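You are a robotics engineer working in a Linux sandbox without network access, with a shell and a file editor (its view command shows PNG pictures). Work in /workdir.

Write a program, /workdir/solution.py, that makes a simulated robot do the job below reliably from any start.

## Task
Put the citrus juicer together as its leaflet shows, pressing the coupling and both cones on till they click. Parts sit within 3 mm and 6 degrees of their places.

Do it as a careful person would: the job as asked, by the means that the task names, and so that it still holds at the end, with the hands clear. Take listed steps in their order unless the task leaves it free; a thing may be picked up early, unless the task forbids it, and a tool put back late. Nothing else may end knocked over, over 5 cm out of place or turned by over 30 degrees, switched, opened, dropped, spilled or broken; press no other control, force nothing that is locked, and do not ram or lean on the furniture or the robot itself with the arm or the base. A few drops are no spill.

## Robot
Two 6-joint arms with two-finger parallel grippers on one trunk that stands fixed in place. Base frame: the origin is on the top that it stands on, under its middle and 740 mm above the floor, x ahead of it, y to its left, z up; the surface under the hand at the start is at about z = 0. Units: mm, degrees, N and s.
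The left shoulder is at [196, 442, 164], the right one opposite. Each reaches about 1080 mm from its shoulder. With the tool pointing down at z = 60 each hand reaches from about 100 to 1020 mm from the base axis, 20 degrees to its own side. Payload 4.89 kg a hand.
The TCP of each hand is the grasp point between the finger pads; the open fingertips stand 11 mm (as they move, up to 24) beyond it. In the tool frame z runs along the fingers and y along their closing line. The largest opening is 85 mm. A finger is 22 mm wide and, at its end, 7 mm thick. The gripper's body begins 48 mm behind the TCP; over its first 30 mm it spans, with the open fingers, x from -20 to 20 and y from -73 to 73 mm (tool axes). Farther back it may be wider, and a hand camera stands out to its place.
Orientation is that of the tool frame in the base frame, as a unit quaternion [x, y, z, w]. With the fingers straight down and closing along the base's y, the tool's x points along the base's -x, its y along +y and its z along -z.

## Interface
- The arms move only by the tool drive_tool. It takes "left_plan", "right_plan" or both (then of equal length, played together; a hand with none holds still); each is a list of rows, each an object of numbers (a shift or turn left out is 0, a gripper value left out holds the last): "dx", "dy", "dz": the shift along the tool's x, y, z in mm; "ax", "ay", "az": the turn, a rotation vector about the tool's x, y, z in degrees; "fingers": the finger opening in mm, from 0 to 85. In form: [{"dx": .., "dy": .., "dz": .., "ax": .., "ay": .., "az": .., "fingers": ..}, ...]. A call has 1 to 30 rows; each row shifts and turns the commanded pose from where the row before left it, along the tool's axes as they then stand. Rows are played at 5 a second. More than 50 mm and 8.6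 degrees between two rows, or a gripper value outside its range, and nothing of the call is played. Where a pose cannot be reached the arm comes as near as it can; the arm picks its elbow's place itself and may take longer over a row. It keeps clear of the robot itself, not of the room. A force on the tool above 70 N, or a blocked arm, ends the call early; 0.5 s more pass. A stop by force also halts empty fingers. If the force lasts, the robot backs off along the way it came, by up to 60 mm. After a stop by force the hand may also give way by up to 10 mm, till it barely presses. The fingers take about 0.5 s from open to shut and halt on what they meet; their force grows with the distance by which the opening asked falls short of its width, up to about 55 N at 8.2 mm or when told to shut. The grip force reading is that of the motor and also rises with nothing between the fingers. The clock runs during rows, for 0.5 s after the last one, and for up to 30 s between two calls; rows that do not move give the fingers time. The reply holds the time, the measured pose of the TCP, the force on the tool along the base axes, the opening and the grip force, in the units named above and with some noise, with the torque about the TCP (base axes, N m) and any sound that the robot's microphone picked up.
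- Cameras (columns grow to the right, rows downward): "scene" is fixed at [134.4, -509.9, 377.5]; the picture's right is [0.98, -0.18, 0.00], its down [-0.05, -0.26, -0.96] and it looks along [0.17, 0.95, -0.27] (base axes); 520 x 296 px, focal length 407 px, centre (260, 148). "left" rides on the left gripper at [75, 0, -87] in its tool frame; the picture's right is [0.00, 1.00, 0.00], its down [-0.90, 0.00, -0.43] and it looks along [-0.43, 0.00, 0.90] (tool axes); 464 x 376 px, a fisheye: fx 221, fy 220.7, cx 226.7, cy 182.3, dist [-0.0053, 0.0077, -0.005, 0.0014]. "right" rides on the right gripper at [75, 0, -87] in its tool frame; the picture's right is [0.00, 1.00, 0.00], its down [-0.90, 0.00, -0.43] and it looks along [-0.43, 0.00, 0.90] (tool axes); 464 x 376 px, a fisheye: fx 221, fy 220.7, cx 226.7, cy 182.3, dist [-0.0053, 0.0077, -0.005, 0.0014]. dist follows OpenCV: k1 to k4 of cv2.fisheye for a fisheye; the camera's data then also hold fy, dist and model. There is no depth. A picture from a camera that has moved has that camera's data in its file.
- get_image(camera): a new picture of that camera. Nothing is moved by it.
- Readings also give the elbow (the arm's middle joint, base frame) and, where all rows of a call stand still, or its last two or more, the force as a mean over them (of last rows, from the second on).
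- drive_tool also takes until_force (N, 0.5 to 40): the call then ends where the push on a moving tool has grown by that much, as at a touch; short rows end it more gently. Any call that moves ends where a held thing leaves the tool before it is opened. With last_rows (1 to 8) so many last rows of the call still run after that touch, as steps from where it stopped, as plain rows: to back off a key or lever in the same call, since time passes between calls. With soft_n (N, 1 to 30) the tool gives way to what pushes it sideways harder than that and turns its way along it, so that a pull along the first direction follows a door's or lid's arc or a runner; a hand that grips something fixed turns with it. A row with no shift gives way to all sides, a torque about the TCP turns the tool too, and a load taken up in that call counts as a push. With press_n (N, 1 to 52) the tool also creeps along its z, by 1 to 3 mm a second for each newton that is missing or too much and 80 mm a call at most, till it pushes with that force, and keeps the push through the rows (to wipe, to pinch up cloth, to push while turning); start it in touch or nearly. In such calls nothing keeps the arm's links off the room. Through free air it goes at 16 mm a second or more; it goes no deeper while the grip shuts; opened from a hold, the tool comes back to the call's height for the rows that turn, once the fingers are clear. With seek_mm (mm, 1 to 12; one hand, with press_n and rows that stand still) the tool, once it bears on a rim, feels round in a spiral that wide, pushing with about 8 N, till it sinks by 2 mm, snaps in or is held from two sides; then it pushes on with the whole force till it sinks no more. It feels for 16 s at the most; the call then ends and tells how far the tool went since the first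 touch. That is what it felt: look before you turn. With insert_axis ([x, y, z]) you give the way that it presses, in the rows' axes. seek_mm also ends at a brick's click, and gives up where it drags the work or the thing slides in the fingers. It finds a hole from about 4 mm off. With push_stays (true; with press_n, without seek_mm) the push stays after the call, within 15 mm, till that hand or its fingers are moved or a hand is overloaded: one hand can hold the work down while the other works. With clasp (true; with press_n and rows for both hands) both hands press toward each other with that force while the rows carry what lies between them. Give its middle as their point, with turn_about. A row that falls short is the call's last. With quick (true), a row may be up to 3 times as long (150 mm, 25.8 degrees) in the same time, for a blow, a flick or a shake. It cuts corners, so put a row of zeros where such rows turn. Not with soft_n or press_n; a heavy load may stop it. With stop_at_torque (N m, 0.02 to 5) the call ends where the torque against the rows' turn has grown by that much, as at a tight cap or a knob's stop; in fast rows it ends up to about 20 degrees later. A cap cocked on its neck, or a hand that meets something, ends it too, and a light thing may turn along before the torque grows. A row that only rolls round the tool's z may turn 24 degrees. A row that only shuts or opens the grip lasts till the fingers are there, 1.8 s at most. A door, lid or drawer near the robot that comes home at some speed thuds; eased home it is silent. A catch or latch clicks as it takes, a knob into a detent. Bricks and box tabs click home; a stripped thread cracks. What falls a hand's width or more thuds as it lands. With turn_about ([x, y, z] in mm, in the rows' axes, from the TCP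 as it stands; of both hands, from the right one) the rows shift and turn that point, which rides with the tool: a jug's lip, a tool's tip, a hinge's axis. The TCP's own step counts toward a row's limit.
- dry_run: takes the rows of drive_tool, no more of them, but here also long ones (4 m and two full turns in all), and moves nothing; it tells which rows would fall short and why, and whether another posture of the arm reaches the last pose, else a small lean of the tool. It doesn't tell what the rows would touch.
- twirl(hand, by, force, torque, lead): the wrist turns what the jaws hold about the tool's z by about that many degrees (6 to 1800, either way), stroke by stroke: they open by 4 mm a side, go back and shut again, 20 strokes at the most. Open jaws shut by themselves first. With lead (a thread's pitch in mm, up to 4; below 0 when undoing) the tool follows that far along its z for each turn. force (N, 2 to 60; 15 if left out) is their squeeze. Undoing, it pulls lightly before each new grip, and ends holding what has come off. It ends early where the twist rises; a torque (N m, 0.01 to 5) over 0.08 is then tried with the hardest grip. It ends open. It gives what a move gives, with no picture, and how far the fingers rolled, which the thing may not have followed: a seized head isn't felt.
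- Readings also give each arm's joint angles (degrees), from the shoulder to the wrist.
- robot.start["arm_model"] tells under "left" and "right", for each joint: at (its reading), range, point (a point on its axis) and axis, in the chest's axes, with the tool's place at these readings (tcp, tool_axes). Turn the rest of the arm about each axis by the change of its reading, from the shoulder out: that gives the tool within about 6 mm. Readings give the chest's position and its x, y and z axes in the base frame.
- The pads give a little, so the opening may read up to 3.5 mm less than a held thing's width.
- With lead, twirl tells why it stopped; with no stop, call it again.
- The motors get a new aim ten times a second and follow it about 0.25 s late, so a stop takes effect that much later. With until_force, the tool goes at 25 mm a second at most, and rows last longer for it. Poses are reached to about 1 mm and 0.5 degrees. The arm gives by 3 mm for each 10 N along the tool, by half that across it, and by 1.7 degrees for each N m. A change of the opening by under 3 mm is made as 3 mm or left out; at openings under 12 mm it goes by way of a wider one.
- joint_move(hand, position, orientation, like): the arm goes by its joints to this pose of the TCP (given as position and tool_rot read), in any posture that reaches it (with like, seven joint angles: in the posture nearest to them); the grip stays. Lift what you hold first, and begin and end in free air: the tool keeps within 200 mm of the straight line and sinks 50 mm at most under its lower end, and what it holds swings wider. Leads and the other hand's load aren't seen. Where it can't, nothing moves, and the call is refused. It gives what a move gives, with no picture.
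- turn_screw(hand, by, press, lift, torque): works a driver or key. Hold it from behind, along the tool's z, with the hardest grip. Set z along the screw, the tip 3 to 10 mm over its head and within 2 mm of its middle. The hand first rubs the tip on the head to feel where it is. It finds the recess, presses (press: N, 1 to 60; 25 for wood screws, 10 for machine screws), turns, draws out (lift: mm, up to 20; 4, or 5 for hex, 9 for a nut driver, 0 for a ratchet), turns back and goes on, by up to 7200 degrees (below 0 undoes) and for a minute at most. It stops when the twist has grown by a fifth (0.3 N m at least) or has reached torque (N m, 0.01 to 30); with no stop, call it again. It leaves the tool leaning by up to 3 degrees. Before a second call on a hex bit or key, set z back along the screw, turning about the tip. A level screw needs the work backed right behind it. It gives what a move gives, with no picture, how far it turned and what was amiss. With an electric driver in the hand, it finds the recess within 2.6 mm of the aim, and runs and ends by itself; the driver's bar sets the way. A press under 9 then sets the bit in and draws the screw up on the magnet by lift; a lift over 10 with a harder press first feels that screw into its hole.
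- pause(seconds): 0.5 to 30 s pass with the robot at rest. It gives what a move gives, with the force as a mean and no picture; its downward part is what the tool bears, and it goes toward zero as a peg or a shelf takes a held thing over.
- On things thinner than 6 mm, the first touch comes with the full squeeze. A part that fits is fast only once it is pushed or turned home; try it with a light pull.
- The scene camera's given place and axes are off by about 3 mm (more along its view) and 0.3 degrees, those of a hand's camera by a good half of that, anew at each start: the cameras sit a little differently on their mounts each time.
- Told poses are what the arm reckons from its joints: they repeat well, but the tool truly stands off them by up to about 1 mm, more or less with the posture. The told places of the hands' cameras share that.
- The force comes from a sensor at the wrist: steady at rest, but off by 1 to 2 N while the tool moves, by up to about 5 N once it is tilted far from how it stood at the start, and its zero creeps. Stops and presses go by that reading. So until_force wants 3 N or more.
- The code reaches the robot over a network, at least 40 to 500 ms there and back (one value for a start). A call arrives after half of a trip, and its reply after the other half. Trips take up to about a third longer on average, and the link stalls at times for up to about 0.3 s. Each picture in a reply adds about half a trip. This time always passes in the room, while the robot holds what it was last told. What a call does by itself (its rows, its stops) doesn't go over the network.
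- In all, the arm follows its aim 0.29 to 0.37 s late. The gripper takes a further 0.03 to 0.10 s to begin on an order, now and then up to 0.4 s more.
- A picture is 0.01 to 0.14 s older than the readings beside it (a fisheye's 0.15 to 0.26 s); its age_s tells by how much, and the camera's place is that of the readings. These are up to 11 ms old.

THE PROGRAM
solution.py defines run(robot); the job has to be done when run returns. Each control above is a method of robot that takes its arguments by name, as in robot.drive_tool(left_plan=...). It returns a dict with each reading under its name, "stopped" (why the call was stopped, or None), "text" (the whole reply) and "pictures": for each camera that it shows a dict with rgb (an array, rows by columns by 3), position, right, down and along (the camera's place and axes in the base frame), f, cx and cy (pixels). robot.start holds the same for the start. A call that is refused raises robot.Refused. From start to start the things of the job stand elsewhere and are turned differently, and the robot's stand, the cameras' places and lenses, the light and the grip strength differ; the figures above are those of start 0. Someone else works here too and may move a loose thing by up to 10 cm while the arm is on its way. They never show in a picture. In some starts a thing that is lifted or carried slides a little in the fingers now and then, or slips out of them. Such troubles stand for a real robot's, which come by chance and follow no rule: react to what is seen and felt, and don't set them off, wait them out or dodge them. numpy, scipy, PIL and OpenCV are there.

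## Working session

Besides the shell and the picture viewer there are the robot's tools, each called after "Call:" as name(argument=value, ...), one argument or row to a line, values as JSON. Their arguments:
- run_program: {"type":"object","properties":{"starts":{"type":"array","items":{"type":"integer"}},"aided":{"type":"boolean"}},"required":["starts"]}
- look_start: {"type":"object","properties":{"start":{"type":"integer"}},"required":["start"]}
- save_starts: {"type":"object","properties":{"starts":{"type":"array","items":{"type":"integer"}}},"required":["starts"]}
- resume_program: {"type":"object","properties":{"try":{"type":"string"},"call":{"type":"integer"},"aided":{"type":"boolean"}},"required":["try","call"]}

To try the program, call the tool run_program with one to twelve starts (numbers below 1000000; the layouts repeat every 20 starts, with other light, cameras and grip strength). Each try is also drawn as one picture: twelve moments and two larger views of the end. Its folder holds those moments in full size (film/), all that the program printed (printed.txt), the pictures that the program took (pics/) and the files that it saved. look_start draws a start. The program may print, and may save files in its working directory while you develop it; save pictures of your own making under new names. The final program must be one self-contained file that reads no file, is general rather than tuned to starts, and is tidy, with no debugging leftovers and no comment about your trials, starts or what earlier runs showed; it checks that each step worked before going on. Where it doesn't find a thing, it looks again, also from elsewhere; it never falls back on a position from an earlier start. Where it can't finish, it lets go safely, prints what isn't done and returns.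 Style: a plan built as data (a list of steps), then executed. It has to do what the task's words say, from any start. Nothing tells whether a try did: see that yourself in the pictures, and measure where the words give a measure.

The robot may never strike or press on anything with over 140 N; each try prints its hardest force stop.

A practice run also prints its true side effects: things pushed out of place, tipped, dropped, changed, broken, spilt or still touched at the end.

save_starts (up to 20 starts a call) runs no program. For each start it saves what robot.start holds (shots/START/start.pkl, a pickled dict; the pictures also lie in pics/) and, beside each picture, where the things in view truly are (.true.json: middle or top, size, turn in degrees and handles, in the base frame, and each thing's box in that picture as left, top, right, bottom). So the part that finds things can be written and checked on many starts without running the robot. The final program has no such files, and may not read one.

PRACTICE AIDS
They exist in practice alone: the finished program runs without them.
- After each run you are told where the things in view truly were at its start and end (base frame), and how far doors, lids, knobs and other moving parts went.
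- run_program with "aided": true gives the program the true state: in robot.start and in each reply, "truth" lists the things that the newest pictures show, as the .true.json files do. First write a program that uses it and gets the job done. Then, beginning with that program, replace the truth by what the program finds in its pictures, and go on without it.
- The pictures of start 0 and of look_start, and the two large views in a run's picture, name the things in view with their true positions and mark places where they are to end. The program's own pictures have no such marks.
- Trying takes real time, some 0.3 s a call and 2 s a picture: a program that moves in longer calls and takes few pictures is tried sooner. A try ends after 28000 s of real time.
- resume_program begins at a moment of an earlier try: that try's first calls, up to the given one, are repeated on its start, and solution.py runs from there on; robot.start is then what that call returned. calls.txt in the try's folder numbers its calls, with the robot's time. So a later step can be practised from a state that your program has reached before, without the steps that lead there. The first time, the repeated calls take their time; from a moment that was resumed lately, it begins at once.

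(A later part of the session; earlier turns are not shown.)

```bash
cd /workdir && cat dev/plan.py dev/see.py
```

```text
APPROACH = ((0, 0), (45, 0), (45, 45), (110, 0))
AMPLE = 15.0
SHOULDER_SWEEP = 220.0


class Carry(NamedTuple):
    hand: str
    grasp: Grasps
    goal: tuple
    to_seat: bool


class Planner(Body):
    def __init__(self, robot):
        super().__init__(robot)
        self.where = {}
        self.fitted = [BASE]

    def note(self, part, pose):
        self.where[part] = pose
        self.room.posts[part] = posts_of(part, pose)
        for hand, arm in self.arms.items() if part is BASE else ():
            near = min(math.dist(arm.root[:2], post[:2]) - post[2] for post in posts_of(PITCHER, pose)) < SHOULDER_SWEEP
            self.cutoffs[hand] = -arm.side * heading_of(pose[0] - arm.root) - 90 if near else -np.inf

    def ahead(self, part):
        """A planner for the time when it is the part's turn; what has yet to be fitted counts in both its places."""
        later = copy.copy(self)
        later.room, later.where = copy.copy(self.room), dict(self.where)
        later.room.posts, later.fitted = dict(self.room.posts), list(ORDER[:ORDER.index(part)])
        for earlier in later.fitted[len(self.fitted):]:
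            later.note(earlier, raised(self.where[BASE], earlier.seat))
            later.room.posts[earlier] += self.room.posts[earlier]
        return later

    def open_to(self, hand, joints, at_juicer=False):
        """Which postures are on this side of a juicer that stands in the shoulder's way, and unlike those that weren't reached."""
        allowed = joints[:, 0] > (self.cutoffs[hand] if at_juicer or SPINDLE in self.fitted else -np.inf)
        for dead_end in self.dead_ends[hand]:
            allowed &= np.abs(joints - dead_end).max(axis=1) > 15
        return allowed

    def room_for(self, hand, tools, gap, skip):
        """The least clearance on the way down to each of the tool poses; the fingers have to close level."""
        slack = np.where((np.abs(tools[1][:, 2, 1]) < 0.05) & (tools[1][:, 2, 2] < -0.45), AMPLE, -1.0)
        for rise, back in APPROACH:
            alive = np.flatnonzero(slack >= 0)
            joints = self.arms[hand].joints(*raised(pick_out(tools, alive), rise, back))
            slack[alive] = np.minimum(slack[alive], self.slack(hand, joints, gap, skip=skip, partner=False))
            slack[alive[~self.open_to(hand, joints, BASE in skip)]] = -1
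        return np.where(slack >= 0, slack, -np.inf)

    def detour(self, hand, tools):
        """A small price for turning the wrist far from how it stands."""
        return 1.5 * np.sqrt(np.abs(3 - (tools[1] * self.pose(hand)[1]).sum(axis=(-1, -2))))

    def worth(self, hand, part, pose, grasps):
        """How good each grasp is for taking the part from the pose or for leaving it there."""
        skip = {part, HOLDER} if part is SPINDLE and not is_lying(pose) else {part}
        if pose[0][2] > COUPLING.seat - 10:
            skip |= set(self.fitted) - {RING}
        return self.room_for(hand, compose(pose, grasps.tools), grasps.opening, skip) - grasps.prices

    def seats(self, part):
        """The poses that the part may take in the juicer, those that turn it least first."""
        key, period = KEYS.get(part, (part, 15))
        yaws = yaw_of(self.where[key]) + np.arange(0, 360, period)
        yaws = sorted(yaws, key=lambda yaw: abs(wrap(yaw - yaw_of(self.where[part]) - 180 * is_lying(self.where[part]))))
        return [standing(*self.where[BASE][0][:2], yaw, part.seat) for yaw in yaws]

    def spots(self, part, near):
        """Free places on the bench, the roomy and near ones first."""
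        spots = box(range(200, 540, 30), range(-330, 900, 30), [10])
        clear = np.minimum.reduce([self.room.from_things(spots[:, None], 0, {part}), self.room.from_fixtures(spots[:, None], 0),
                                   *(np.linalg.norm((spots - arm.root)[:, :2], axis=1) - 170 for arm in self.arms.values())])
        clear -= max(part.radius, part.height / 2)
        order = np.argsort(np.linalg.norm((spots - near)[:, :2], axis=1) - 5 * np.minimum(clear, 60))
        return spots[order[clear[order] > 12], :2]

    def resting_poses(self, part, spot):
        return [lying(part, *spot, yaw) if part in (COUPLING, SPINDLE) else standing(*spot, yaw) for yaw in range(0, 360, 30)]

    def best_seats(self, hand, part, grasps):
        """For each grasp, the worth of its best seat, and that seat."""
        seats = self.seats(part)
        worth, best = np.full(len(grasps.prices), -np.inf), np.zeros(len(grasps.prices), int)
        for index, seat in enumerate(seats):
            price = 3 * index / len(seats)
            wanting = np.flatnonzero(worth < AMPLE - price)
            value = self.worth(hand, part, seat, grasps.only(wanting)) + grasps.prices[wanting] - price
            better = value > worth[wanting]
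            worth[wanting[better]], best[wanting[better]] = value[better], index
        return worth, [seats[index] for index in best]

    def picks(self, part):
        """The hands and grasps that can take the part from where it is, with their worth."""
        pose = self.where[part]
        picks = [(hand, grasps, self.worth(hand, part, pose, grasps) - self.detour(hand, compose(pose, grasps.tools)))
                 for hand in HANDS for grasps in grasps_of(part, pose)]
        return [(hand, grasps.only(worth > -np.inf), worth[worth > -np.inf]) for hand, grasps, worth in picks if worth.max() > -np.inf]

    def choose(self, part):
        """The next carry: to the part's seat, or else to a place from which a hand can take it there."""
        picks, options = self.picks(part), []
        for hand, grasps, worth in picks:
            if grasps.seats and part is ORDER[len(self.fitted)]:
                at_seat, seats = self.best_seats(hand, part, grasps)
                options += [(value, Carry(hand, grasps.only(i), seats[i], True))
                            for i, value in enumerate(worth + at_seat) if value > -np.inf]
        options = options or self.ahead(part).stagings(part, picks)
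        if not options:
            raise Trouble(f"no hand reaches the {part.name}")
        return max(options, key=lambda option: option[0])[1]

    def stagings(self, part, picks):
        final = grasps_of(part, self.resting_poses(part, (0, 0))[0])[0]
        finals = {hand: final.only(np.isfinite(self.best_seats(hand, part, final)[0])) for hand in HANDS}
        options = []
        for rank, spot in enumerate(self.spots(part, self.where[part][0])[:120:2]):
            for rest in self.resting_poses(part, spot):
                onward = max(self.worth(hand, part, rest, finals[hand]).max(initial=-np.inf) for hand in HANDS)
                for hand, grasps, worth in picks if onward > -np.inf else ():
                    values = worth + self.worth(hand, part, rest, grasps) + onward - rank
                    options += [(value, Carry(hand, grasps.only(i), rest, False)) for i, value in enumerate(values) if value > -np.inf]
            if options and rank >= 3:
                break
        return options


# Tints: weights of red, green and blue that set a part off from what lies behind it.
LIGHT, DARK = (0.33, 0.33, 0.33), (-0.33, -0.33, -0.33)
ORANGE, BLUE = (0.7, 0.0, -0.7), (-0.7, 0.0, 0.7)
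YELLOW, GREEN = (-0.2, 0.8, -0.6), (-0.5, 0.8, -0.3)


class Look(NamedTuple):
    spot: tuple             # colour, radius and height by which the part is spotted from above
    outlines: list          # convex bodies, each with its tint (None where either side may be the lighter one)
    enough: float           # the match of the outlines from which on the part counts as seen
    marks: list = ()        # outlines that tell how it is turned
    facing: tuple = ()      # the side from which the marks show best


# Colours: ranges of hue, saturation and brightness, in shares of the bench's colour.
ANY = (-999, 999)
GREENISH = (75, 135), (0.3, 9), ANY
LOOKS = {
    BASKET: Look((None, 60.5, 25.5), [(lathe((62.6, 25.7)), LIGHT), (lathe((59.5, 25.5)), DARK), (lathe((6.8, 7.4)), DARK)], 0.17),
    BASE: Look((None, 52, 67.5), [(lathe((58, 5), (57.2, 54), (54.2, 67.5)), LIGHT), (lathe((54.2, 67.5)), LIGHT),
                                  (lathe((50.1, 67)), DARK)], 0.21, [(box((-28, 28), (-58,), (24, 38)), DARK)], (0, -1, 0.8)),
    RING: Look((((5, 33), (0.2, 9), ANY), 44, 2), [(lathe((44.7, 0), (44.7, 3)), ORANGE), (lathe((11.2, 1.5)), BLUE)], 0.5,
               [(box((35.5, 41), (-8, 8), (2, 22)), None), (box((36, 41), (-8, 8), (21,)), LIGHT)], (-0.3, 0, 1)),
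    LEMON: Look((((38, 64), (0.5, 9), ANY), 27, 14), [(lathe((28, 0), (27.3, 13), (22, 26), (13.6, 38), (2, 46)), YELLOW)], 0.55),
    LIME: Look((GREENISH, 20, 10), [(lathe((21.5, 0), (21.8, 2), (16.2, 18), (10.8, 27), (1.8, 34)), YELLOW)], 0.55),
    COVER: Look((GREENISH, 11, 58), [(lathe((10.5, 49), (10.2, 63.5)), GREEN)], 0.5),
    HOLDER: Look((((22, 58), (0.14, 0.5), (0.5, 9)), 25, 16),
                 [(box((-28, 28), (-22, 22), (0, 18)), ORANGE), (box((-28, 28), (-22, 22), (18,)), None)], 0.4),
    COUPLING: Look(((ANY, (-9, 0.45), (-9, 0.65)), 13, 13), [(lathe((10.6, 0), (10.6, 30)), DARK)], 0.55),
    PITCHER: Look((None, 56.5, 59.5), [(lathe((58.3, 59.5)), LIGHT), (lathe((54.8, 59.5)), DARK), (lathe((48.3, 2.5)), LIGHT),
                                       (lathe((15.2, 39.3)), LIGHT), (lathe((11.7, 39.3)), DARK)], 0.14,
                  [(box((55, 82), (-3.5, 3.5), (13, 19.5)), LIGHT), (box((55, 91), (-2.5, 2.5), (12, 56)), LIGHT)], (0.3, 0.3, 1)),
    SPINDLE: Look((None, 5, 10), [(lathe((4, 0), (5, 16), (5, 40), (3, 54)), LIGHT)], 0.5)}
SOCKET, BORE = [(lathe((5.4, 30)), DARK)], [(lathe((3.7, 30)), DARK)]
PADS = [*((box((-9.6, 10.7), (side * 42.2, side * 44.4), (-27.2, 7.7)), DARK) for side in (-1, 1)),
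        *((box((10.7,), (side * 44.4, side * 49.6), (-27.2, 7.7)), None) for side in (-1, 1))]


def outline(eye, points, spacing=2.5):
    """Evenly spaced points along the edge of a convex body as it is seen from the eye."""
    ahead = unit(points.mean(axis=0) - eye)
    rays = points - eye
    flat = rays @ np.linalg.svd([ahead])[2][1:].T / np.maximum(rays @ ahead, 1)[:, None]
    hull = cv2.convexHull((flat * 1000).astype(np.float32), returnPoints=False)[:, 0]
    hull = np.append(hull, hull[0])
    length = np.append(0, np.cumsum(np.linalg.norm(np.diff(flat[hull], axis=0), axis=1))) * np.linalg.norm(points.mean(axis=0) - eye)
    at = np.linspace(0, length[-1], int(np.clip(length[-1] / spacing, 16, 90)), endpoint=False)
    return np.stack([np.interp(at, length, points[hull, axis]) for axis in range(3)], axis=-1)


def placed(pose, points):
    return pose[0][..., None, :] + points @ np.swapaxes(pose[1], -1, -2)


def finger_bodies(gap):
    tip, half = tip_reach(gap), gap / 2
    sizes = ((12, half - 0.5, half + 8, tip - 40, tip + 1), (14, half + 5, half + 15, tip - 50, tip - 14),
             (19, half, half + 32, tip - 70, tip - 41), (22, 0, 78, -82, -48))
    return [box((-wide, wide), side * np.linspace(inner, outer, 4), (back, front))
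            for side in (-1, 1) for wide, inner, outer, back, front in sizes]


class View:
    """A hand camera's picture, the pose that it was taken from, and where in it nothing is in the way."""

    def __init__(self, picture, tool, mount):
        self.rgb = cv2.GaussianBlur(picture["rgb"].astype(np.float32), (0, 0), 0.9)
        self.tool = tool
        self.camera = tool[0] + tool[1] @ mount, np.array([picture[key] for key in ("right", "down", "along")]).T
        self.focal, self.centre = np.array([picture["f"], picture["fy"]]), np.array([picture["cx"], picture["cy"]])
        self.bend = [*picture["dist"][::-1], 1.0]
        rows, columns = np.indices(self.rgb.shape[:2])
        self.shown = (np.hypot(columns - self.centre[0], rows - self.centre[1]) < 1.04 * self.focal[0]).astype(np.uint8)
        self.shown[[0, 1, -2, -1]] = self.shown[:, [0, 1, -2, -1]] = 0
        self.fields = {}

    def project(self, points):
        local = (points - self.camera[0]) @ self.camera[1]
        off = np.maximum(np.hypot(local[..., 0], local[..., 1]), 1e-9)
        angle = np.arctan2(off, local[..., 2])
        bent = angle * np.polyval(self.bend, np.minimum(angle, 1.3) ** 2)
        return local[..., :2] * (bent / off)[..., None] * self.focal + self.centre

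    def sample(self, image, pixels):
        flat = np.asarray(pixels, np.float32).reshape(-1, pixels.shape[-2], 2)
        return cv2.remap(image, flat, None, cv2.INTER_LINEAR).reshape(pixels.shape[:-1] + image.shape[2:])

    def sees(self, points):
        return self.sample(self.shown, self.project(points)) > 0

    def hide(self, points):
        cv2.fillPoly(self.shown, [self.project(outline(self.camera[0], points)).round().astype(np.int32)], 0)

    def hide_balls(self, centres, radii):
        for centre, radius in zip(centres, radii):
            ray = centre - self.camera[0]
            if np.linalg.norm(ray) > radius + 20 and unit(ray) @ self.camera[1][:, 2] > 0:
                self.hide(centre + circle(1.1 * radius, 0, 12)[:, :2] @ np.linalg.svd([ray])[2][1:])

    def slopes(self, tint):
        """The picture's gradient toward a tint, scaled so that all clear edges are about equally strong."""
        if tint not in self.fields:
            level = np.sqrt(self.rgb + 4) @ np.float32(tint)
            field = np.dstack([cv2.Scharr(level, -1, 1, 0), cv2.Scharr(level, -1, 0, 1)])
            size = np.linalg.norm(field, axis=-1)
            grain = np.percentile(size[self.shown > 0], 35)
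            self.fields[tint] = field / (cv2.dilate(size, np.ones((5, 5))) + 3 * grain)[..., None]
        return self.fields[tint]

    def from_above(self, image, xs, ys, height=0.0):
        """The image as it would lie on a level plane, and how much each cell of that plane counts."""
        points = box(xs, ys, [height]).reshape(len(xs), len(ys), 3)
        pixels = self.project(points)
        steep = (self.camera[0][2] - height) / np.linalg.norm(points - self.camera[0], axis=-1)
        return self.sample(image, pixels), np.float32(self.sample(self.shown, pixels) * np.maximum(steep - 0.45, 0))

    def tones(self):
        """The picture in shares of the bench's own colour, which takes the light and the camera's cast out of it."""
        if "tones" not in self.fields:
            colours, weights = self.from_above(self.rgb, np.arange(120, 500, 10), self.camera[0][1] + np.arange(-400, 400, 10))
            self.fields["tones"] = self.rgb / np.median(colours[weights >= 0.5 * weights.max()] + 1, axis=0)
        return self.fields["tones"]

    def likeness(self, colour):
        """How much each pixel is of a colour (ranges of hue, saturation and brightness), or else of a light line."""
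        if colour is None:
            level = np.sqrt(self.rgb.mean(axis=-1))
            ridge = level - cv2.GaussianBlur(level, (0, 0), 1.5)
            return np.tanh(ridge / (3 * np.median(np.abs(ridge[self.shown > 0]))))
        values = cv2.cvtColor(self.tones(), cv2.COLOR_RGB2HSV)
        low, high = np.float32(colour).T
        return np.clip(0.5 + np.minimum(values - low, high - values) / np.float32([10, 0.08, 0.2]), 0, 1).min(axis=-1)

    def matches(self, looks, pose, moves):
        """How well the outlines lie on edges of the picture after each small move, and how many of their points show."""
        total, count = np.zeros(len(moves[0])), 0
        for body, tint in looks:
            points = outline((self.camera[0] - pose[0]) @ pose[1], body)
            pixels = self.project(placed(pose, points))
            normals = unit(np.roll(pixels, -1, axis=0) - np.roll(pixels, 1, axis=0))[:, ::-1] * [1, -1]
            normals *= -np.sign(((pixels - pixels.mean(axis=0)) * normals).sum())
            seen = self.sample(self.shown, pixels) > 0
            if seen.any():
                moved = self.project(placed(compose(pose, moves), points[seen]))
                along = (self.sample(self.slopes(tint or LIGHT), moved) * normals[seen]).sum(axis=-1)
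                total += (along if tint else 1.3 * np.abs(along) - 0.3).sum(axis=-1)
                count += seen.sum()
        return total, count


STILL = np.zeros((1, 3)), np.eye(3)[None]


def match(views, looks, pose, moves=STILL):
    totals, counts = zip(*(view.matches(looks, pose, moves) for view in views))
    return sum(totals) / (sum(counts) + 5)


def fit(views, looks, pose, spans, pivot=np.zeros(3)):
    """Shifts and turns a pose within the spans (rows of a shift and a turn in its own axes) till its outlines match."""
    spans = np.array(spans, float)
    nearest = min(np.linalg.norm(view.camera[0] - pose[0]) / view.focal[0] for view in views)
    size = max(np.linalg.norm(body - pivot, axis=1).max() for body, _ in looks)
    reach = np.linalg.norm(spans[:, :3], axis=1) + size * np.radians(np.linalg.norm(spans[:, 3:], axis=1))
    counts = np.ceil(reach / (1.5 * nearest)).astype(int)
    for _ in range(4):
        steps = box(*(np.linspace(-1, 1, 2 * count + 1) for count in counts)) @ spans
        turns = turn(steps[:, 3:])
        moves = steps[:, :3] + pivot - turns @ pivot, turns
        scores = match(views, looks, pose, moves)
        pose = compose(pose, pick_out(moves, scores.argmax()))
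        spans, counts = 1.1 * spans / counts[:, None], np.full(len(spans), 2)
    return pose, scores.max()


CELL = 3.0


def mosaic(views, image_of, xs, ys, height=0.0):
    flat = [view.from_above(image_of(view), xs, ys, height) for view in views]
    return sum(cue * weight for cue, weight in flat) / (sum(weight for _, weight in flat) + 0.02)


def sightings(views, spot, xs, ys, level, count=4):
    """The likeliest places of a spot (colour, radius, height) above a level: a disc of the colour, or a ring of edges."""
    colour, radius, height = spot
    offsets = CELL * np.arange(-int(radius / CELL) - 6, int(radius / CELL) + 7)
    distance = np.hypot(offsets, offsets[:, None])
    inside = np.abs(distance - radius) < 2 if colour is None else distance < radius
    around = np.abs(distance - radius - (7 if colour is None else 11)) < 4
    cue = mosaic(views, lambda view: view.likeness(colour), xs, ys, level + height)
    score = cv2.filter2D(cue, -1, inside / inside.sum() - around / around.sum())
    peaks = np.argwhere(score >= cv2.dilate(score, np.ones((15, 15))))
    peaks = sorted(peaks, key=lambda peak: -score[tuple(peak)])[:count]
    return [(xs[i], ys[j], score[i, j]) for i, j in peaks]


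def bench_edge(views):
    """Where the dark joint between the bench and the wall on the left runs, if it shows."""
    xs, ys = np.arange(130, 560, CELL), np.arange(400, 1300, CELL)
    total, count = np.zeros((2, len(ys)))
    for view in views:
        light, weight = view.from_above(view.tones().mean(axis=-1), xs, ys)
        weight = cv2.erode(weight, np.ones((1, 11)))
        dip = np.minimum(np.roll(light, 4, axis=1), np.roll(light, -4, axis=1)) - light
        total += (weight * np.clip(dip / 0.06, -1, 1)).sum(axis=0)
        count += weight.sum(axis=0)
    score = total / (count + 3)
    return ys[score.argmax()], score.max()


def leaflet_place(views, edge):
    """The front edge and the middle of the white leaflet that stands behind the parts."""
    xs, ys = np.arange(420, 640, CELL), np.arange(edge - 800, edge, CELL)
    light = mosaic(views, lambda view: view.tones().min(axis=-1), xs, ys)
    step = np.clip(np.roll(light, -2, axis=0) - np.roll(light, 2, axis=0), 0, 0.3) / 0.3
    step = cv2.dilate(step, np.ones((3, 1)))[3:-3]
    along = np.abs(CELL * np.arange(-85, 86))
    score = ndimage.correlate1d(step, np.where(along < 210, 1.0, -1.0) / (420 / CELL), axis=1, mode="constant")
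    i, j = np.unravel_index(score.argmax(), score.shape)
    return xs[i + 3], ys[j], score[i, j]


YAWS = np.arange(0, 360, 2.0)


def bearings(view, marks, position):
    """For each yaw, how well an upright part's marks match, and how many of their points show."""
    moves = np.zeros((5, 3)), turn(YAWS[:5, None] * UP) @ rz(-YAWS[2])
    result = np.zeros((2, len(YAWS)))
    for first in range(0, len(YAWS), 5):
        result[0, first:first + 5], result[1, first:first + 5] = view.matches(marks, (position, rz(YAWS[first + 2])), moves)
    return result


def lettering(view, position):
    """The same for the dark brand name on the band round the motor base."""
    band = np.stack([circle(57.8, height, len(YAWS)) for height in range(16, 47)]) @ rz(90)
    rays = view.camera[0] - position - band[15]
    sharpness = (unit(rays) * unit(band[15] * [1, 1, 0])).sum(axis=-1) * view.focal[0] / np.linalg.norm(rays, axis=-1)
    weight = view.sees(position + band[6:-6]).all(axis=0) * np.clip(4 * sharpness - 1, 0, 1)
    light = view.sample(view.rgb, view.project(position + band)).mean(axis=-1) + 1
    dark = np.clip((1 - light / ndimage.grey_closing(light, (11, 1)))[11:20].max(axis=0) / 0.13, 0, 1)
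    return 55 * ndimage.uniform_filter1d([weight * (2 * dark - 1), weight], 29, mode="wrap")


def socket_turn(view, pose):
    """By how much the coupling's hexagon socket is turned against the pose."""
    light = view.sample(view.rgb, view.project(placed(pose, circle(5.2, 30, 60)))).mean(axis=-1)
    return -np.angle(np.fft.rfft(light)[6], deg=True) / 6
```

Call:
run_program(
  starts=[0,3,4,5,6,11],
  aided=true,
)

```text
start 0: the program ran to its end; ended at 523 s after 395 calls; force stops 0; side effects: none; picture: runs/025_start0/film.png
truly, at the start (base frame, mm): juicer motor base middle [350.0, 291.0, 37.0], turned 0.0 degrees; drive spindle middle [209.0, 456.0, 31.0], turned -65.0 degrees; juice pitcher middle [445.0, 516.0, 30.0], turned 0.0 degrees; pulp basket middle [421.0, 120.0, 13.0], turned -41.0 degrees; pulp control ring middle [188.0, 322.0, 12.0], turned 35.0 degrees; dust cover middle [334.0, 731.0, 32.0], turned -39.0 degrees; drive coupling middle [384.0, 396.0, 11.0], turned -76.0 degrees; lime cone middle [289.0, 69.0, 17.0], turned -173.0 degrees; lemon cone middle [286.0, 534.0, 23.0], turned -175.0 degrees; brass thumb nut middle [326.0, -175.0, 8.0], turned -90.0 degrees; brass thumb nut middle [271.0, -175.0, 8.0], turned -90.0 degrees; glass vase middle [441.0, -305.0, 50.0], turned -90.0 degrees; stand post middle [276.0, -247.0, 51.0], turned -90.0 degrees; glass vase middle [361.0, -305.0, 50.0], turned -90.0 degrees; spindle holder middle [209.0, 456.0, 9.0], turned -65.0 degrees; stand post middle [276.0, -303.0, 51.0], turned -90.0 degrees
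truly, at the end (base frame, mm): juicer motor base middle [350.0, 291.0, 37.0], turned 0.0 degrees; juice pitcher middle [360.0, 291.0, 92.0], turned 1.0 degrees; pulp basket middle [351.0, 291.0, 119.0], turned -40.0 degrees; pulp control ring middle [350.0, 291.0, 121.0], turned 0.0 degrees; dust cover middle [351.0, 291.0, 157.0], turned -39.0 degrees; drive coupling middle [350.0, 291.0, 77.0], turned 72.0 degrees; lemon cone middle [350.0, 291.0, 142.0], turned -160.0 degrees; citrus juicer leaflet middle [643.0, 362.0, 133.0], turned -90.0 degrees; spindle holder middle [209.0, 456.0, 9.0], turned -65.0 degrees

start 3: the program ran to its end; ended at 801 s after 522 calls; force stops 0; side effects: none; picture: runs/025_start3/film.png
truly, at the start (base frame, mm): juicer motor base middle [215.0, 355.0, 37.0], turned 177.0 degrees; drive spindle middle [198.0, 486.0, 31.0], turned -117.0 degrees; juice pitcher middle [429.0, 668.0, 30.0], turned -79.0 degrees; pulp basket middle [211.0, 176.0, 13.0], turned -133.0 degrees; pulp control ring middle [381.0, 51.0, 12.0], turned -102.0 degrees; dust cover middle [176.0, 638.0, 32.0], turned 98.0 degrees; drive coupling middle [343.0, 304.0, 11.0], turned 33.0 degrees; lime cone middle [476.0, 489.0, 17.0], turned 37.0 degrees; lemon cone middle [361.0, 457.0, 23.0], turned 101.0 degrees; spindle holder middle [198.0, 486.0, 9.0], turned -117.0 degrees; brass thumb nut middle [326.0, -125.0, 8.0], turned -90.0 degrees; brass thumb nut middle [271.0, -125.0, 8.0], turned -90.0 degrees; stand post middle [276.0, -197.0, 51.0], turned -90.0 degrees; glass vase middle [361.0, -255.0, 50.0], turned -90.0 degrees; glass vase middle [441.0, -255.0, 50.0], turned -90.0 degrees; stand post middle [276.0,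 -253.0, 51.0], turned -90.0 degrees
truly, at the end (base frame, mm): juicer motor base middle [215.0, 355.0, 37.0], turned 177.0 degrees; drive spindle middle [215.0, 355.0, 103.0], turned -105.0 degrees; juice pitcher middle [206.0, 355.0, 92.0], turned 177.0 degrees; pulp basket middle [215.0, 356.0, 119.0], turned -13.0 degrees; pulp control ring middle [215.0, 355.0, 121.0], turned 178.0 degrees; dust cover middle [215.0, 356.0, 157.0], turned 99.0 degrees; lime cone middle [215.0, 356.0, 133.0], turned 110.0 degrees; lemon cone middle [215.0, 356.0, 142.0], turned 114.0 degrees; spindle holder middle [198.0, 486.0, 9.0], turned -117.0 degrees; citrus juicer leaflet middle [650.0, 377.0, 133.0], turned -90.0 degrees

start 4: the program ran to its end; ended at 692 s after 394 calls; force stops 0; side effects: none; picture: runs/025_start4/film.png
truly, at the start (base frame, mm): juicer motor base middle [407.0, 271.0, 37.0], turned 87.0 degrees; drive spindle middle [283.0, 419.0, 31.0], turned -90.0 degrees; juice pitcher middle [447.0, 515.0, 30.0], turned -9.0 degrees; pulp basket middle [411.0, 81.0, 13.0], turned -91.0 degrees; pulp control ring middle [224.0, 14.0, 12.0], turned 108.0 degrees; dust cover middle [180.0, 610.0, 32.0], turned -85.0 degrees; drive coupling middle [220.0, 482.0, 11.0], turned -13.0 degrees; lime cone middle [256.0, 182.0, 17.0], turned -19.0 degrees; lemon cone middle [215.0, 318.0, 23.0], turned -174.0 degrees; citrus juicer leaflet middle [640.0, 300.0, 133.0], turned -90.0 degrees; spindle holder middle [283.0, 419.0, 9.0], turned -90.0 degrees
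truly, at the end (base frame, mm): juicer motor base middle [407.0, 271.0, 37.0], turned 87.0 degrees; juice pitcher middle [408.0, 281.0, 92.0], turned 87.0 degrees; pulp basket middle [407.0, 272.0, 119.0], turned -91.0 degrees; pulp control ring middle [408.0, 272.0, 121.0], turned 86.0 degrees; dust cover middle [407.0, 271.0, 157.0], turned -85.0 degrees; lemon cone middle [408.0, 271.0, 142.0], turned -130.0 degrees; citrus juicer leaflet middle [640.0, 300.0, 133.0], turned -90.0 degrees; spindle holder middle [283.0, 419.0, 9.0], turned -90.0 degrees

start 5: the program ran to its end; ended at 852 s after 583 calls; force stops 0; side effects: none; picture: runs/025_start5/film.png
truly, at the start (base frame, mm): juicer motor base middle [371.0, 539.0, 37.0], turned -5.0 degrees; drive spindle middle [211.0, 554.0, 31.0], turned -103.0 degrees; juice pitcher middle [423.0, 716.0, 30.0], turned -22.0 degrees; pulp basket middle [386.0, 322.0, 13.0], turned -91.0 degrees; pulp control ring middle [232.0, 344.0, 12.0], turned 138.0 degrees; dust cover middle [393.0, 898.0, 32.0], turned 7.0 degrees; drive coupling middle [273.0, 459.0, 11.0], turned 49.0 degrees; lime cone middle [492.0, 559.0, 17.0], turned -107.0 degrees; lemon cone middle [143.0, 673.0, 23.0], turned 28.0 degrees; spindle holder middle [211.0, 554.0, 9.0], turned -103.0 degrees; citrus juicer leaflet middle [640.0, 550.0, 133.0], turned -90.0 degrees; stand post middle [276.0, -47.0, 51.0], turned -90.0 degrees; glass vase middle [361.0, -105.0, 50.0], turned -90.0 degrees; glass vase middle [441.0, -105.0, 50.0], turned -90.0 degrees; brass thumb nut middle [326.0, 25.0, 8.0], turned -90.0 degrees; stand post middle [276.0, -103.0, 51.0], turned -90.0 degrees
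truly, at the end (base frame, mm): juicer motor base middle [371.0, 540.0, 37.0], turned -5.0 degrees; juice pitcher middle [381.0, 540.0, 92.0], turned -3.0 degrees; pulp basket middle [372.0, 540.0, 119.0], turned -86.0 degrees; pulp control ring middle [372.0, 540.0, 121.0], turned 35.0 degrees; dust cover middle [373.0, 540.0, 157.0], turned 4.0 degrees; lemon cone middle [371.0, 540.0, 142.0], turned 28.0 degrees; spindle holder middle [211.0, 554.0, 9.0], turned -103.0 degrees; citrus juicer leaflet middle [640.0, 550.0, 133.0], turned -90.0 degrees

start 6: the program ran to its end; ended at 592 s after 409 calls; force stops 0; side effects: none; picture: runs/025_start6/film.png
truly, at the start (base frame, mm): juicer motor base middle [404.0, 183.0, 37.0], turned -157.0 degrees; drive spindle middle [260.0, 308.0, 31.0], turned -85.0 degrees; juice pitcher middle [399.0, 338.0, 30.0], turned -1.0 degrees; pulp basket middle [450.0, -4.0, 13.0], turned -74.0 degrees; pulp control ring middle [275.0, -95.0, 12.0], turned 2.0 degrees; dust cover middle [214.0, 540.0, 32.0], turned 79.0 degrees; drive coupling middle [206.0, 47.0, 11.0], turned 146.0 degrees; lime cone middle [316.0, -212.0, 17.0], turned 70.0 degrees; lemon cone middle [211.0, 210.0, 23.0], turned 38.0 degrees; citrus juicer leaflet middle [640.0, 200.0, 133.0], turned -90.0 degrees; spindle holder middle [260.0, 308.0, 9.0], turned -85.0 degrees
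truly, at the end (base frame, mm): juicer motor base middle [403.0, 184.0, 37.0], turned -157.0 degrees; juice pitcher middle [395.0, 180.0, 92.0], turned -158.0 degrees; pulp basket middle [404.0, 183.0, 119.0], turned -73.0 degrees; pulp control ring middle [403.0, 183.0, 121.0], turned -157.0 degrees; dust cover middle [404.0, 183.0, 157.0], turned 78.0 degrees; lemon cone middle [403.0, 184.0, 142.0], turned 78.0 degrees; citrus juicer leaflet middle [640.0, 200.0, 133.0], turned -90.0 degrees; spindle holder middle [260.0, 308.0, 9.0], turned -85.0 degrees

start 11: the program ran to its end; ended at 687 s after 430 calls; force stops 0; side effects: none; picture: runs/025_start11/film.png
truly, at the start (base frame, mm): juicer motor base middle [206.0, 319.0, 37.0], turned 163.0 degrees; drive spindle middle [177.0, 478.0, 31.0], turned -72.0 degrees; juice pitcher middle [378.0, 569.0, 30.0], turned -2.0 degrees; pulp basket middle [388.0, 187.0, 13.0], turned 103.0 degrees; pulp control ring middle [99.0, 160.0, 12.0], turned 177.0 degrees; dust cover middle [172.0, 703.0, 32.0], turned -117.0 degrees; drive coupling middle [264.0, 198.0, 11.0], turned 158.0 degrees; lime cone middle [437.0, 402.0, 17.0], turned -149.0 degrees; lemon cone middle [345.0, 443.0, 23.0], turned -62.0 degrees; citrus juicer leaflet middle [590.0, 400.0, 133.0], turned -90.0 degrees; spindle holder middle [177.0, 478.0, 9.0], turned -72.0 degrees; brass thumb nut middle [276.0, -125.0, 8.0], turned -90.0 degrees; brass thumb nut middle [221.0, -125.0, 8.0], turned -90.0 degrees; glass vase middle [391.0, -255.0, 50.0], turned -90.0 degrees; stand post middle [226.0, -197.0, 51.0], turned -90.0 degrees
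truly, at the end (base frame, mm): juicer motor base middle [206.0, 319.0, 37.0], turned 163.0 degrees; juice pitcher middle [539.0, -5.0, 30.0], turned -6.0 degrees; pulp basket middle [388.0, 187.0, 13.0], turned 103.0 degrees; pulp control ring middle [99.0, 160.0, 12.0], turned 177.0 degrees; dust cover middle [229.0, 60.0, 32.0], turned -117.0 degrees; drive coupling middle [206.0, 319.0, 77.0], turned -120.0 degrees; lime cone middle [437.0, 402.0, 17.0], turned -149.0 degrees; lemon cone middle [345.0, 443.0, 23.0], turned -62.0 degrees; brass thumb nut middle [276.0, -125.0, 8.0], turned -90.0 degrees; glass vase middle [391.0, -255.0, 50.0], turned -90.0 degrees; brass thumb nut middle [221.0, -125.0, 8.0], turned -90.0 degrees; glass vase middle [311.0, -255.0, 50.0], turned -90.0 degrees; glass vase middle [444.0, -330.0, 50.0], turned -90.0 degrees; citrus juicer leaflet middle [590.0, 400.0, 133.0], turned -90.0 degrees; stand post middle [226.0, -197.0, 51.0], turned -90.0 degrees; post holder middle [226.0, -225.0, 10.0], turned -90.0 degrees
```

```bash
cd /workdir && for s in 0 3 4 5 6 11; do echo "== $s"; cat runs/025_start$s/printed.txt | cut -c1-200 | head -30; done; cat dev/aid.py; cat dev/lg.py
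```

```text
== 0
== 3
== 4
== 5
== 6
== 11


# ---------------- development logging (not part of the final program)
import pickle,sys,traceback,time as _time
class Dev(Job):
    def __init__(s,robot):
        super().__init__(robot); s.T={}; s.shots=[]; s.seen=set(); s.truth(robot.start); s.depth=0; s.stack=[]
    def say(s,*a): print('%4.0f'%s.state['time_s'],' '*s.depth,*a)
    def truth(s,r):
        s.seen={t['name'] for t in r.get('truth') or []}
        for t in r.get('truth') or []: s.T[t['name']]=t
    def listen(s,r):
        if r.get('heard'): s.say('heard',r['heard'])
        if r.get('stopped') and 'as much as was asked' not in r['stopped']: s.say('STOPPED',r['stopped'][:170])
        if r.get('pictures'): s.truth(r)
        return super().listen(r)
    def look(s,h):
        v=super().look(h)
        s.shots.append(dict(tag=' '.join(s.stack),hand=h,pic=s.latest[h][0],mount=s.mounts[h],shown=np.packbits(v.shown),truth=dict(s.T),seen=s.seen,fitted=[p.name for p in s.fitted],
            where={p.name:q for p,q in s.where.items()},held=s.held and (s.held[1].name,s.held[2].tools),state={k:v for k,v in s.state.items() if k not in('pictures','truth','text')}))
        s.say('look',len(s.shots)-1,h[0],v.camera[0].round())
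        return v
    def err(s,part):
        q=s.where.get(part)
        if q is None: return ''
        m=middle_of(part,q); out='at %s yaw %.0f%s'%(m.round(1),yaw_of(q),' lying' if is_lying(q) else '')
        if TN[part] in s.seen:
            t=truepose(s.T,part); d=m-middle_of(part,t); a=wrap(yaw_of(q)-yaw_of(t))
            out+=' ERR %s yaw %.0f tilt %s'%(d.round(1),a,s.T[TN[part]]['tilt'])
        return out
    def follow(s,h,poses,fingers=None,**o):
        r=super().follow(h,poses,fingers,**o)
        if s.stack and s.stack[-1].split(':')[0] in('push','tap_about','wiggle','sink'): s.say('.',s.pose(h)[0].round(1),s.force(h),s.gap(h))
        return r
    def grip(s,h,g):
        super().grip(h,g); s.say('grip',h[0],g,'->',s.gap(h),s.pose(h)[0].round(1),s.force(h))
    def route(s,h,*a):
        r=super().route(h,*a)
        if r is None: s.say('NOROUTE',h,np.round(a[0]),np.round(a[1]),s.margins(h,[a[0],a[1]],*a[2:]).round().tolist(),'other',s.joints(s.other(h)))
        return r
    def in_reach(s,*a):
        r=super().in_reach(*a)
        if not r: s.say('OUT OF REACH')
        return r
    def choose(s,part):
        c=super().choose(part); t=compose(s.where[part],c.grasp.tools)
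        s.say('choose',c.hand,'seat' if c.to_seat else 'stage %s'%c.goal[0].round(),'lean %.0f'%math.degrees(math.acos(min(1,-t[1][2,2]))),'w',c.grasp.width); return c
def _wrap(name,after=None):
    f=getattr(Job,name)
    def g(s,*a,**k):
        part=next((x for x in a if isinstance(x,Part)),None) or (s.held and name in('insert','put_back','set_down') and s.held.part) or None
        if not after: s.say(name,part.name if part else '')
        s.stack.append(name+(':'+part.name.split()[-2 if part in (LIME,LEMON) else -1] if part else '')); s.depth+=1
        try: r=f(s,*a,**k)
        finally: s.stack.pop(); s.depth-=1
        if after: s.say(name,part.name if part else '',after(s,part,r,a))
        return r
    setattr(Dev,name,g)
for n in 'fit gather pick insert press_home put_back set_down retrieve search check_seat push wiggle tap_about'.split(): _wrap(n)
_scores=[]
_fit=fit
def fit(*a,**k):
    r=_fit(*a,**k); _scores.append(round(float(r[1]),2)); return r
_wrap('track',lambda s,p,r,a:f'{r} {_scores[-1]} '+s.err(p))
_wrap('find',lambda s,p,r,a:f'{r} '+s.err(p))
_wrap('orient',lambda s,p,r,a:s.err(p))
_wrap('read_coupling',lambda s,p,r,a:f'{_scores[-3:]} {COUPLING in s.oriented} '+s.err(COUPLING))
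_wrap('calibrate',lambda s,p,r,a:f'{_scores[-1]} {s.mounts[a[0]].round(1)}')
_wrap('sink',lambda s,p,r,a:'short %.1f'%r)
_wrap('inspect',lambda s,p,r,a:'' if r else 'NO VANTAGE')
_wrap('survey',lambda s,p,r,a:f'wall {s.room.wall} leaflet {s.room.leaflet}')
_wrap('make_room',lambda s,p,r,a:'' if r else 'NO ROOM')
_say=Dev.say
Dev.say=lambda s,*a:None if a[0] in('make_room','inspect') and not a[-1] else _say(s,*a)
def devrun(robot,body):
    out=sys.stdout; sys.stdout=open('log.txt','w',buffering=1); np.set_printoptions(suppress=True,linewidth=200)
    job=Dev(robot); t0=_time.process_time()
    try: body(job); print('DONE')
    except Trouble as e: print('TROUBLE',e)
    except Exception: print(traceback.format_exc())
    finally:
        print('cpu %.0f'%(_time.process_time()-t0)); pickle.dump(job.shots,open('shots.pkl','wb')); sys.stdout=out
def whole(job):
    try:
        for _,step,*a in PLAN: getattr(job,step.__name__)(*a)
    finally: job.stand_clear()
import sys,re,glob
run=int(sys.argv[1]); t0=float(sys.argv[3]) if len(sys.argv)>3 else 0; t1=float(sys.argv[4]) if len(sys.argv)>4 else 1e9
opts=sys.argv[5:]; dots='.' in opts; full=dots or 'f' in opts
for s in sys.argv[2].split(','):
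    print('=====',s); last=None; t=0; out=[]
    for l in open(glob.glob(f'/workdir/runs/{run:03d}_start{s}/log.txt')[0]):
        l=l.rstrip(); m=re.match(r' *(\d+) +(.*)',l); body=m.group(2) if m else l
        if m: t=int(m.group(1))
        if not t0<=t<=t1: continue
        if body.startswith(('look ','orient ','calibrate')) or (body.startswith('. [') and not dots): continue
        if body.startswith('find') and t<45 and 'True' in body: continue
        if body==last: continue
        last=body
        for a,b in (('drive ',''),('juice ',''),('pulp control ',''),('pulp ',''),('motor ',''),('spindle holder','holder'),('dust ',''),(' cone',''),('np.float64',''),(' tilt 0',''),('True','T'),('False','F'),('; the commanded pose is now the measured one','')): body=body.replace(a,b)
        body=re.sub(r'\[ ','[',re.sub(r' +',' ',body)).strip()
        if full: print(t,body[:170]); continue
        w=body.split()
        if w[0] in('pick','insert','push','check_seat','survey','grip','make_room'): continue
        if w[0]=='track' and ' T ' in body:
            e=re.search(r'ERR \[(.*?)\]',body); sc=float(re.search(r' T (\S+)',body).group(1))
            if not e or np_ok(e) if False else (not e or max(abs(float(x)) for x in e.group(1).split())<2.2): continue
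        if w[0]=='read_coupling' and ' T ' in body: continue
        if w[0]=='choose':
            body=' '.join([w[1][0]]+w[2:-2]).replace('seat lean ','L').replace('lean ','L')
            if out and out[-1]==body: continue
        if w[0]=='NOROUTE': 
            if out and out[-1]=='NOROUTE': continue
            body='NOROUTE'
        if w[0]=='sink': body='s'+w[2]
        if w[0]=='fit': body='\n%d %s:'%(t,w[1].upper())
        if w[0] in('Trying','STOPPED','TROUBLE'): body='\n   %d %s'%(t,body)
        out.append(body[:150])
    if not full: print(' | '.join(out))
```

```bash
cd /workdir && python3 dev/lg.py 25 0,3,4,5,6,11
```

```text
===== 0
gather | 
38 COUPLING: | l stage [427. 398. 11.] L0 | set_down coupling | l L31 | s5.6 | heard snap | 
130 SPINDLE: | r L10 | s0.5 | 
183 PITCHER: | l L0 | s30.2 | tap_about | s0.4 | 
238 BASKET: | r L0 | s10.5 | tap_about | s0.8 | 
296 RING: | r L10 | s4.7 | tap_about | s0.1 | 
348 LIME: | r L0 | s1.3 | press_home lime | heard snap | 
413 LEMON: | l L10 | s1.5 | press_home lemon | heard snap | 
484 COVER: | l L10 | s1.1 | DONE | cpu 14
===== 3
gather | track base T 0.32 at [214. 352. 37.] yaw 82 ERR [-1. -3. -0.] yaw -95 | track base T 0.51 at [214. 352. 37.] yaw 178 ERR [-1. -3. -0.] yaw 1 | l stage [440. 390. 0.] L0 | set_down cover | 
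119 COUPLING: | l L38 | s5.9 | heard snap | 
186 SPINDLE: | l L30 | s0.1 | 
229 PITCHER: | l L24 | s53.9 | tap_about | s31.2 | s31.2 | s30.7 | s30.6 | s30.2 | s30.3 | s30.2 | s30.0 | s30.4 | s30.3 | s30.8 | s30.5 | s0.1 | 
397 BASKET: | r L0 | s10.2 | tap_about | s6.5 | s0.2 | 
495 RING: | l L40 | s4.8 | tap_about | s-0.3 | 
573 LIME: | r L30 | s1.1 | press_home lime | heard snap | 
674 LEMON: | r L20 | s1.5 | press_home lemon | heard snap | 
   750 STOPPED stopped in row 4 (right hand): the held thing left the tool | 
760 COVER: | r L10 | s1.4 | DONE | cpu 15
===== 4
gather | 
63 COUPLING: | l L31 | track coupling T 0.76 at [217.5 480.3 11. ] yaw -12 lying ERR [-2.5 -1.7 0. ] yaw 1 tilt 91 | track coupling T 0.74 at [217.5 480.3 11. ] yaw -12 lying ERR [-2.5 -1.7 0. ] yaw 1 tilt 91 | s3.3 | heard snap | 
143 SPINDLE: | r L0 | s0.2 | 
206 PITCHER: | l L0 | s29.7 | tap_about | s-0.1 | 
292 BASKET: | r L0 | s10.7 | tap_about | s0.6 | 
387 RING: | r L0 | s0.5 | 
435 LIME: | l L0 | s1.5 | press_home lime | heard snap | 
530 LEMON: | r L0 | s1.3 | press_home lemon | heard snap | 
630 COVER: | l L0 | s1.4 | DONE | cpu 12
===== 5
gather | 
50 COUPLING: | l stage [298. 647. 11.] L15 | set_down coupling | l L45 | s6.8 | heard snap | 
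153 SPINDLE: | l L20 | s0.6 | 
192 PITCHER: | l L0 | s30.4 | tap_about | s0.2 | 
278 BASKET: | l L0 | track base T 0.49 at [370.8 541.3 37. ] yaw -6 ERR [-0.2 2.3 -0. ] yaw -1 | s11.3 | tap_about | s1.3 | 
348 RING: | r stage [320. 300. 0.] L0 | track ring T 0.84 at [234.2 343.5 11.5] yaw 138 ERR [2.2 -0.5 0. ] yaw 0 | set_down ring | l L0 | heard thud | 
   409 Trying again: the ring slipped out of the fingers. | put_back ring | 
   411 STOPPED stopped in row 1 (left hand): the held thing left the tool | retrieve ring | search ring | find ring T at [320.1 301.4 11.5] yaw 0 ERR [0.1 1.4 0. ] yaw 0 | l L0 | s-0.2 | 
   462 Trying again: the ring sits askew. | l L0 | s4.0 | tap_about | s0.1 | 
510 LIME: | l L10 | s1.9 | press_home lime | heard snap | 
592 LEMON: | l L0 | s1.4 | heard snap | 
638 COVER: | l L0 | s6.9 | tap_about | 
   773 Trying again: the cover didn't go in. | put_back cover | set_down cover | l L0 | 
   798 STOPPED stopped in row 4 (left hand): the held thing left the tool | 
   798 Trying again: the left arm was stopped on its way. | put_back cover | retrieve cover | search cover | find cover T at [380.4 870.1 32. ] yaw 0 ERR [0.4 0.1 0. ] yaw -3 | l L0 | s1.1 | DONE | cpu 17
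===== 6
gather | track base T 0.41 at [403.4 179.7 37. ] yaw 82 ERR [-0.6 -3.3 -0. ] yaw -121 | track base T 0.3 at [403.4 179.7 37. ] yaw -156 ERR [-0.6 -3.3 0. ] yaw 1 | track base T 0.31 at [403.4 179.7 37. ] yaw -158 ERR [-0.6 -3.3 -0. ] yaw -1 | 
52 COUPLING: | l L38 | s5.0 | heard snap | 
130 SPINDLE: | r L0 | s2.1 | 
201 PITCHER: | l L0 | s0.2 | 
251 BASKET: | r L0 | s10.4 | tap_about | s0.9 | 
324 RING: | r L0 | s4.9 | tap_about | s-0.1 | 
386 LIME: | r L0 | s1.5 | press_home lime | heard snap | 
466 LEMON: | r L0 | s1.5 | heard snap | 
512 COVER: | l L10 | 
   533 STOPPED stopped in row 4 (left hand): the held thing left the tool | 
   533 Trying again: the left arm was stopped on its way. | put_back cover | retrieve cover | search cover | find cover T at [213.6 534.6 32. ] yaw 0 ERR [0.6 -0.4 0. ] yaw -77 | l L10 | s1.2 | DONE | cpu 14
===== 11
gather | l stage [230. 60. 0.] L0 | set_down cover | 
101 COUPLING: | l stage [245. 180. 11.] L0 | set_down coupling | r L45 | s7.1 | heard snap | 
228 SPINDLE: | l L50 | s0.6 | 
268 PITCHER: | l stage [530. 30. 0.] L24 | set_down pitcher | r L0 | 
   331 Trying again: the right arm finds no way. | put_back pitcher | set_down pitcher | r L0 | 
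   369 Trying again: the right arm finds no way. | put_back pitcher | set_down pitcher | r L0 | 
   407 Trying again: the right arm finds no way. | put_back pitcher | set_down pitcher | r L0 | 
   446 Trying again: the right arm finds no way. | put_back pitcher | set_down pitcher | r L0 | 
   484 Trying again: the right arm finds no way. | put_back pitcher | set_down pitcher | r L0 | 
   522 Trying again: the right arm finds no way. | put_back pitcher | set_down pitcher | 
   532 STOPPED stopped in row 1 (right hand): the held thing left the tool | 
   532 Trying again: the pitcher slipped out of the fingers. | put_back pitcher | retrieve pitcher | search pitcher | find pitcher T at [529.9 42.6 30. ] yaw 8 ERR [-0.8 -0.1 0. ] yaw 0 | r L0 | 
   569 Trying again: the right arm finds no way. | put_back pitcher | set_down pitcher | r L0 | 
   602 STOPPED stopped in row 4 (right hand): the held thing left the tool | 
   602 Trying again: the right arm was stopped on its way. | put_back pitcher | retrieve pitcher | search pitcher | find pitcher T at [528.7 29.5 30. ] yaw 0 ERR [-0.9 0.6 0. ] yaw -1 | r L0 | 
   634 Trying again: the right arm finds no way. | put_back pitcher | set_down pitcher | r L0 | 
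   678 Trying again: the right arm finds no way. | put_back pitcher | set_down pitcher | heard thud | 
   686 STOPPED stopped in row 4 (right hand): the held thing left the tool | 
   686 TROUBLE the right arm was stopped on its way | cpu 21
```

```bash
cd /workdir && python3 dev/lg.py 25 5 410 860 f | cut -c1-150 | grep -v '^[0-9]* make_room' | head -120
```

```text
===== 5
411 put_back ring
411 STOPPED stopped in row 1 (left hand): the held thing left the tool
411 grip l 0 -> 0.0 [357.9 300.4 149.3] [-0.2 -0.2 -0.5]
413 grip l 14 -> 13.9 [357.9 300.4 149.2] [-0.1 0. -0.5]
415 retrieve ring
415 search ring
418 find ring T at [320.1 301.4 11.5] yaw 0 ERR [0.1 1.4 0. ] yaw 0
418 pick ring
424 track ring T 0.83 at [319.3 300.1 11.5] yaw 0 ERR [-0.7 0.1 0. ] yaw 0
424 choose left seat lean 0 w 6
430 track ring T 0.87 at [319.6 300.8 11.5] yaw 0 ERR [-0.4 0.8 0. ] yaw 0
432 track ring T 0.87 at [319.8 300.6 11.5] yaw 0 ERR [-0.2 0.6 0. ] yaw 0
438 grip l 0 -> 5.9 [358.4 300.2 39. ] [-0.3 0.1 0.7]
441 insert ring
445 track basket T 0.37 at [371.2 542.3 119. ] yaw 0 ERR [0.2 1.3 0. ] yaw 92
456 sink short -0.2
458 grip l 14 -> 13.9 [409. 537.5 147.7] [-0.1 -0.4 -0.1]
459 check_seat ring
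462 track ring T 0.78 at [373. 542. 120.5] yaw 0 ERR [0. 1. -0.5] yaw -1
462 Trying again: the ring sits askew.
462 pick ring
462 choose left seat lean 0 w 6
466 track ring T 0.81 at [372.3 541.6 120.5] yaw 0 ERR [-0.7 0.6 -0.5] yaw -1
469 track ring T 0.76 at [372.9 541.4 120.5] yaw 0 ERR [-0.1 0.4 -0.5] yaw -1
475 grip l 0 -> 5.9 [411.4 542.1 150.5] [-0.8 -0.4 0.4]
478 insert ring
481 track basket T 0.38 at [372.8 542.5 119. ] yaw 0 ERR [0.8 1.5 0. ] yaw 91
491 push
495 sink short 4.0
495 tap_about
502 sink short 0.1
504 grip l 14 -> 13.9 [410.7 538.5 150.5] [-0.3 -0.1 0.4]
505 check_seat ring
510 track ring T 0.81 at [372. 542.3 120.5] yaw -6 ERR [-0. 0.3 -0.5] yaw 0
510 fit lime
510 pick lime
510 choose left seat lean 10 w 36
517 track lime T 0.76 at [492.5 559.6 17. ] yaw 0 ERR [0.5 0.6 0. ] yaw 107
519 track lime T 0.77 at [492.7 559.2 17. ] yaw 0 ERR [0.7 0.2 0. ] yaw 107
525 grip l 0 -> 36.0 [494.2 560.3 27.9] [0.1 -0.3 0.8]
528 insert lime
541 track basket T 0.52 at [372.5 542. 119. ] yaw 0 ERR [0.5 1. 0. ] yaw 92
550 push
556 sink short 1.9
556 push
565 grip l 44 -> 44.6 [374.2 541.7 145.7] [-0.1 -0.3 0.2]
567 press_home lime
573 push
583 heard snap
587 grip l 22 -> 21.4 [374.7 543.3 169.2] [-0.3 0. 0.5]
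588 check_seat lime
592 track lime T 0.76 at [371.7 540.8 133. ] yaw -30 ERR [-0.3 -0.2 0. ] yaw 107 tilt 2
592 fit lemon
592 pick lemon
592 choose left seat lean 0 w 56
596 track lemon T 0.84 at [142.2 673. 23. ] yaw 0 ERR [-0.8 -0. 0. ] yaw -28
599 track lemon T 0.82 at [142.7 673.1 23. ] yaw 0 ERR [-0.3 0.1 0. ] yaw -28
604 grip l 0 -> 56.1 [142.6 673.8 22.7] [0.2 -0.2 0.1]
608 insert lemon
612 track basket T 0.41 at [372.5 542. 119. ] yaw 0 ERR [0.5 1. 0. ] yaw 92
622 sink short 1.4
622 push
628 heard snap
632 grip l 64 -> 64.7 [373.8 541.7 141.5] [0. 0. 0.5]
634 check_seat lemon
638 track lemon T 0.83 at [371. 540.4 142. ] yaw 0 ERR [0. -0.6 0. ] yaw -28 tilt 1
638 fit cover
638 pick cover
638 choose left seat lean 0 w 21
643 track cover T 0.75 at [392.9 898.3 32. ] yaw 0 ERR [-0.1 0.3 0. ] yaw -7
646 track cover T 0.75 at [393.3 897.9 32. ] yaw 0 ERR [0.3 -0.1 0. ] yaw -7
651 grip l 0 -> 21.4 [393.1 898.5 75.9] [0. -0.3 1.1]
654 insert cover
659 track basket T 0.46 at [372.8 541. 119. ] yaw 0 ERR [0.8 0. 0. ] yaw 92
669 push
673 sink short 6.9
673 tap_about
773 Trying again: the cover didn't go in.
775 put_back cover
776 grip l 0 -> 21.4 [373.4 538.7 275.1] [-0.3 0. -0.7]
776 set_down cover
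786 grip l 29 -> 29.7 [379.4 869.9 82. ] [0. 0. 0.7]
787 pick cover
787 choose left seat lean 0 w 21
790 track cover T 0.74 at [379.8 870. 32. ] yaw 0 ERR [0.8 1. 0. ] yaw -4
793 track cover T 0.75 at [379.6 870. 32. ] yaw 0 ERR [0.6 1. 0. ] yaw -4
798 grip l 0 -> 21.4 [379.8 870.2 75.7] [-0.1 -0.4 1.8]
798 STOPPED stopped in row 4 (left hand): the held thing left the tool
798 Trying again: the left arm was stopped on its way.
800 put_back cover
802 grip l 0 -> 0.0 [379.6 869.9 108.1] [-0.1 0. 0. ]
803 grip l 29 -> 28.7 [379.6 869.9 108.1] [0.1 0. 0. ]
805 retrieve cover
805 search cover
809 find cover T at [380.4 870.1 32. ] yaw 0 ERR [0.4 0.1 0. ] yaw -3
809 pick cover
809 choose left seat lean 0 w 21
812 track cover T 0.75 at [379.8 870.4 32. ] yaw 0 ERR [-0.2 0.4 0. ] yaw -3
815 track cover T 0.74 at [379.8 870.2 32. ] yaw 0 ERR [-0.2 0.2 0. ] yaw -3
820 grip l 0 -> 22.1 [379.8 870. 75.9] [-0.2 -0.1 0.7]
824 insert cover
828 track basket T 0.41 at [373.2 540.3 119. ] yaw 0 ERR [1.2 1.3 0. ] yaw 86
839 push
843 sink short 1.1
844 grip l 29 -> 28.4 [373.1 540.2 201. ] [-0.6 0.1 0.5]
846 check_seat cover
851 track cover T 0.61 at [372.9 540.3 156. ] yaw 0 ERR [-0.1 0.3 -1. ] yaw -4
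851 DONE
851 cpu 17
```

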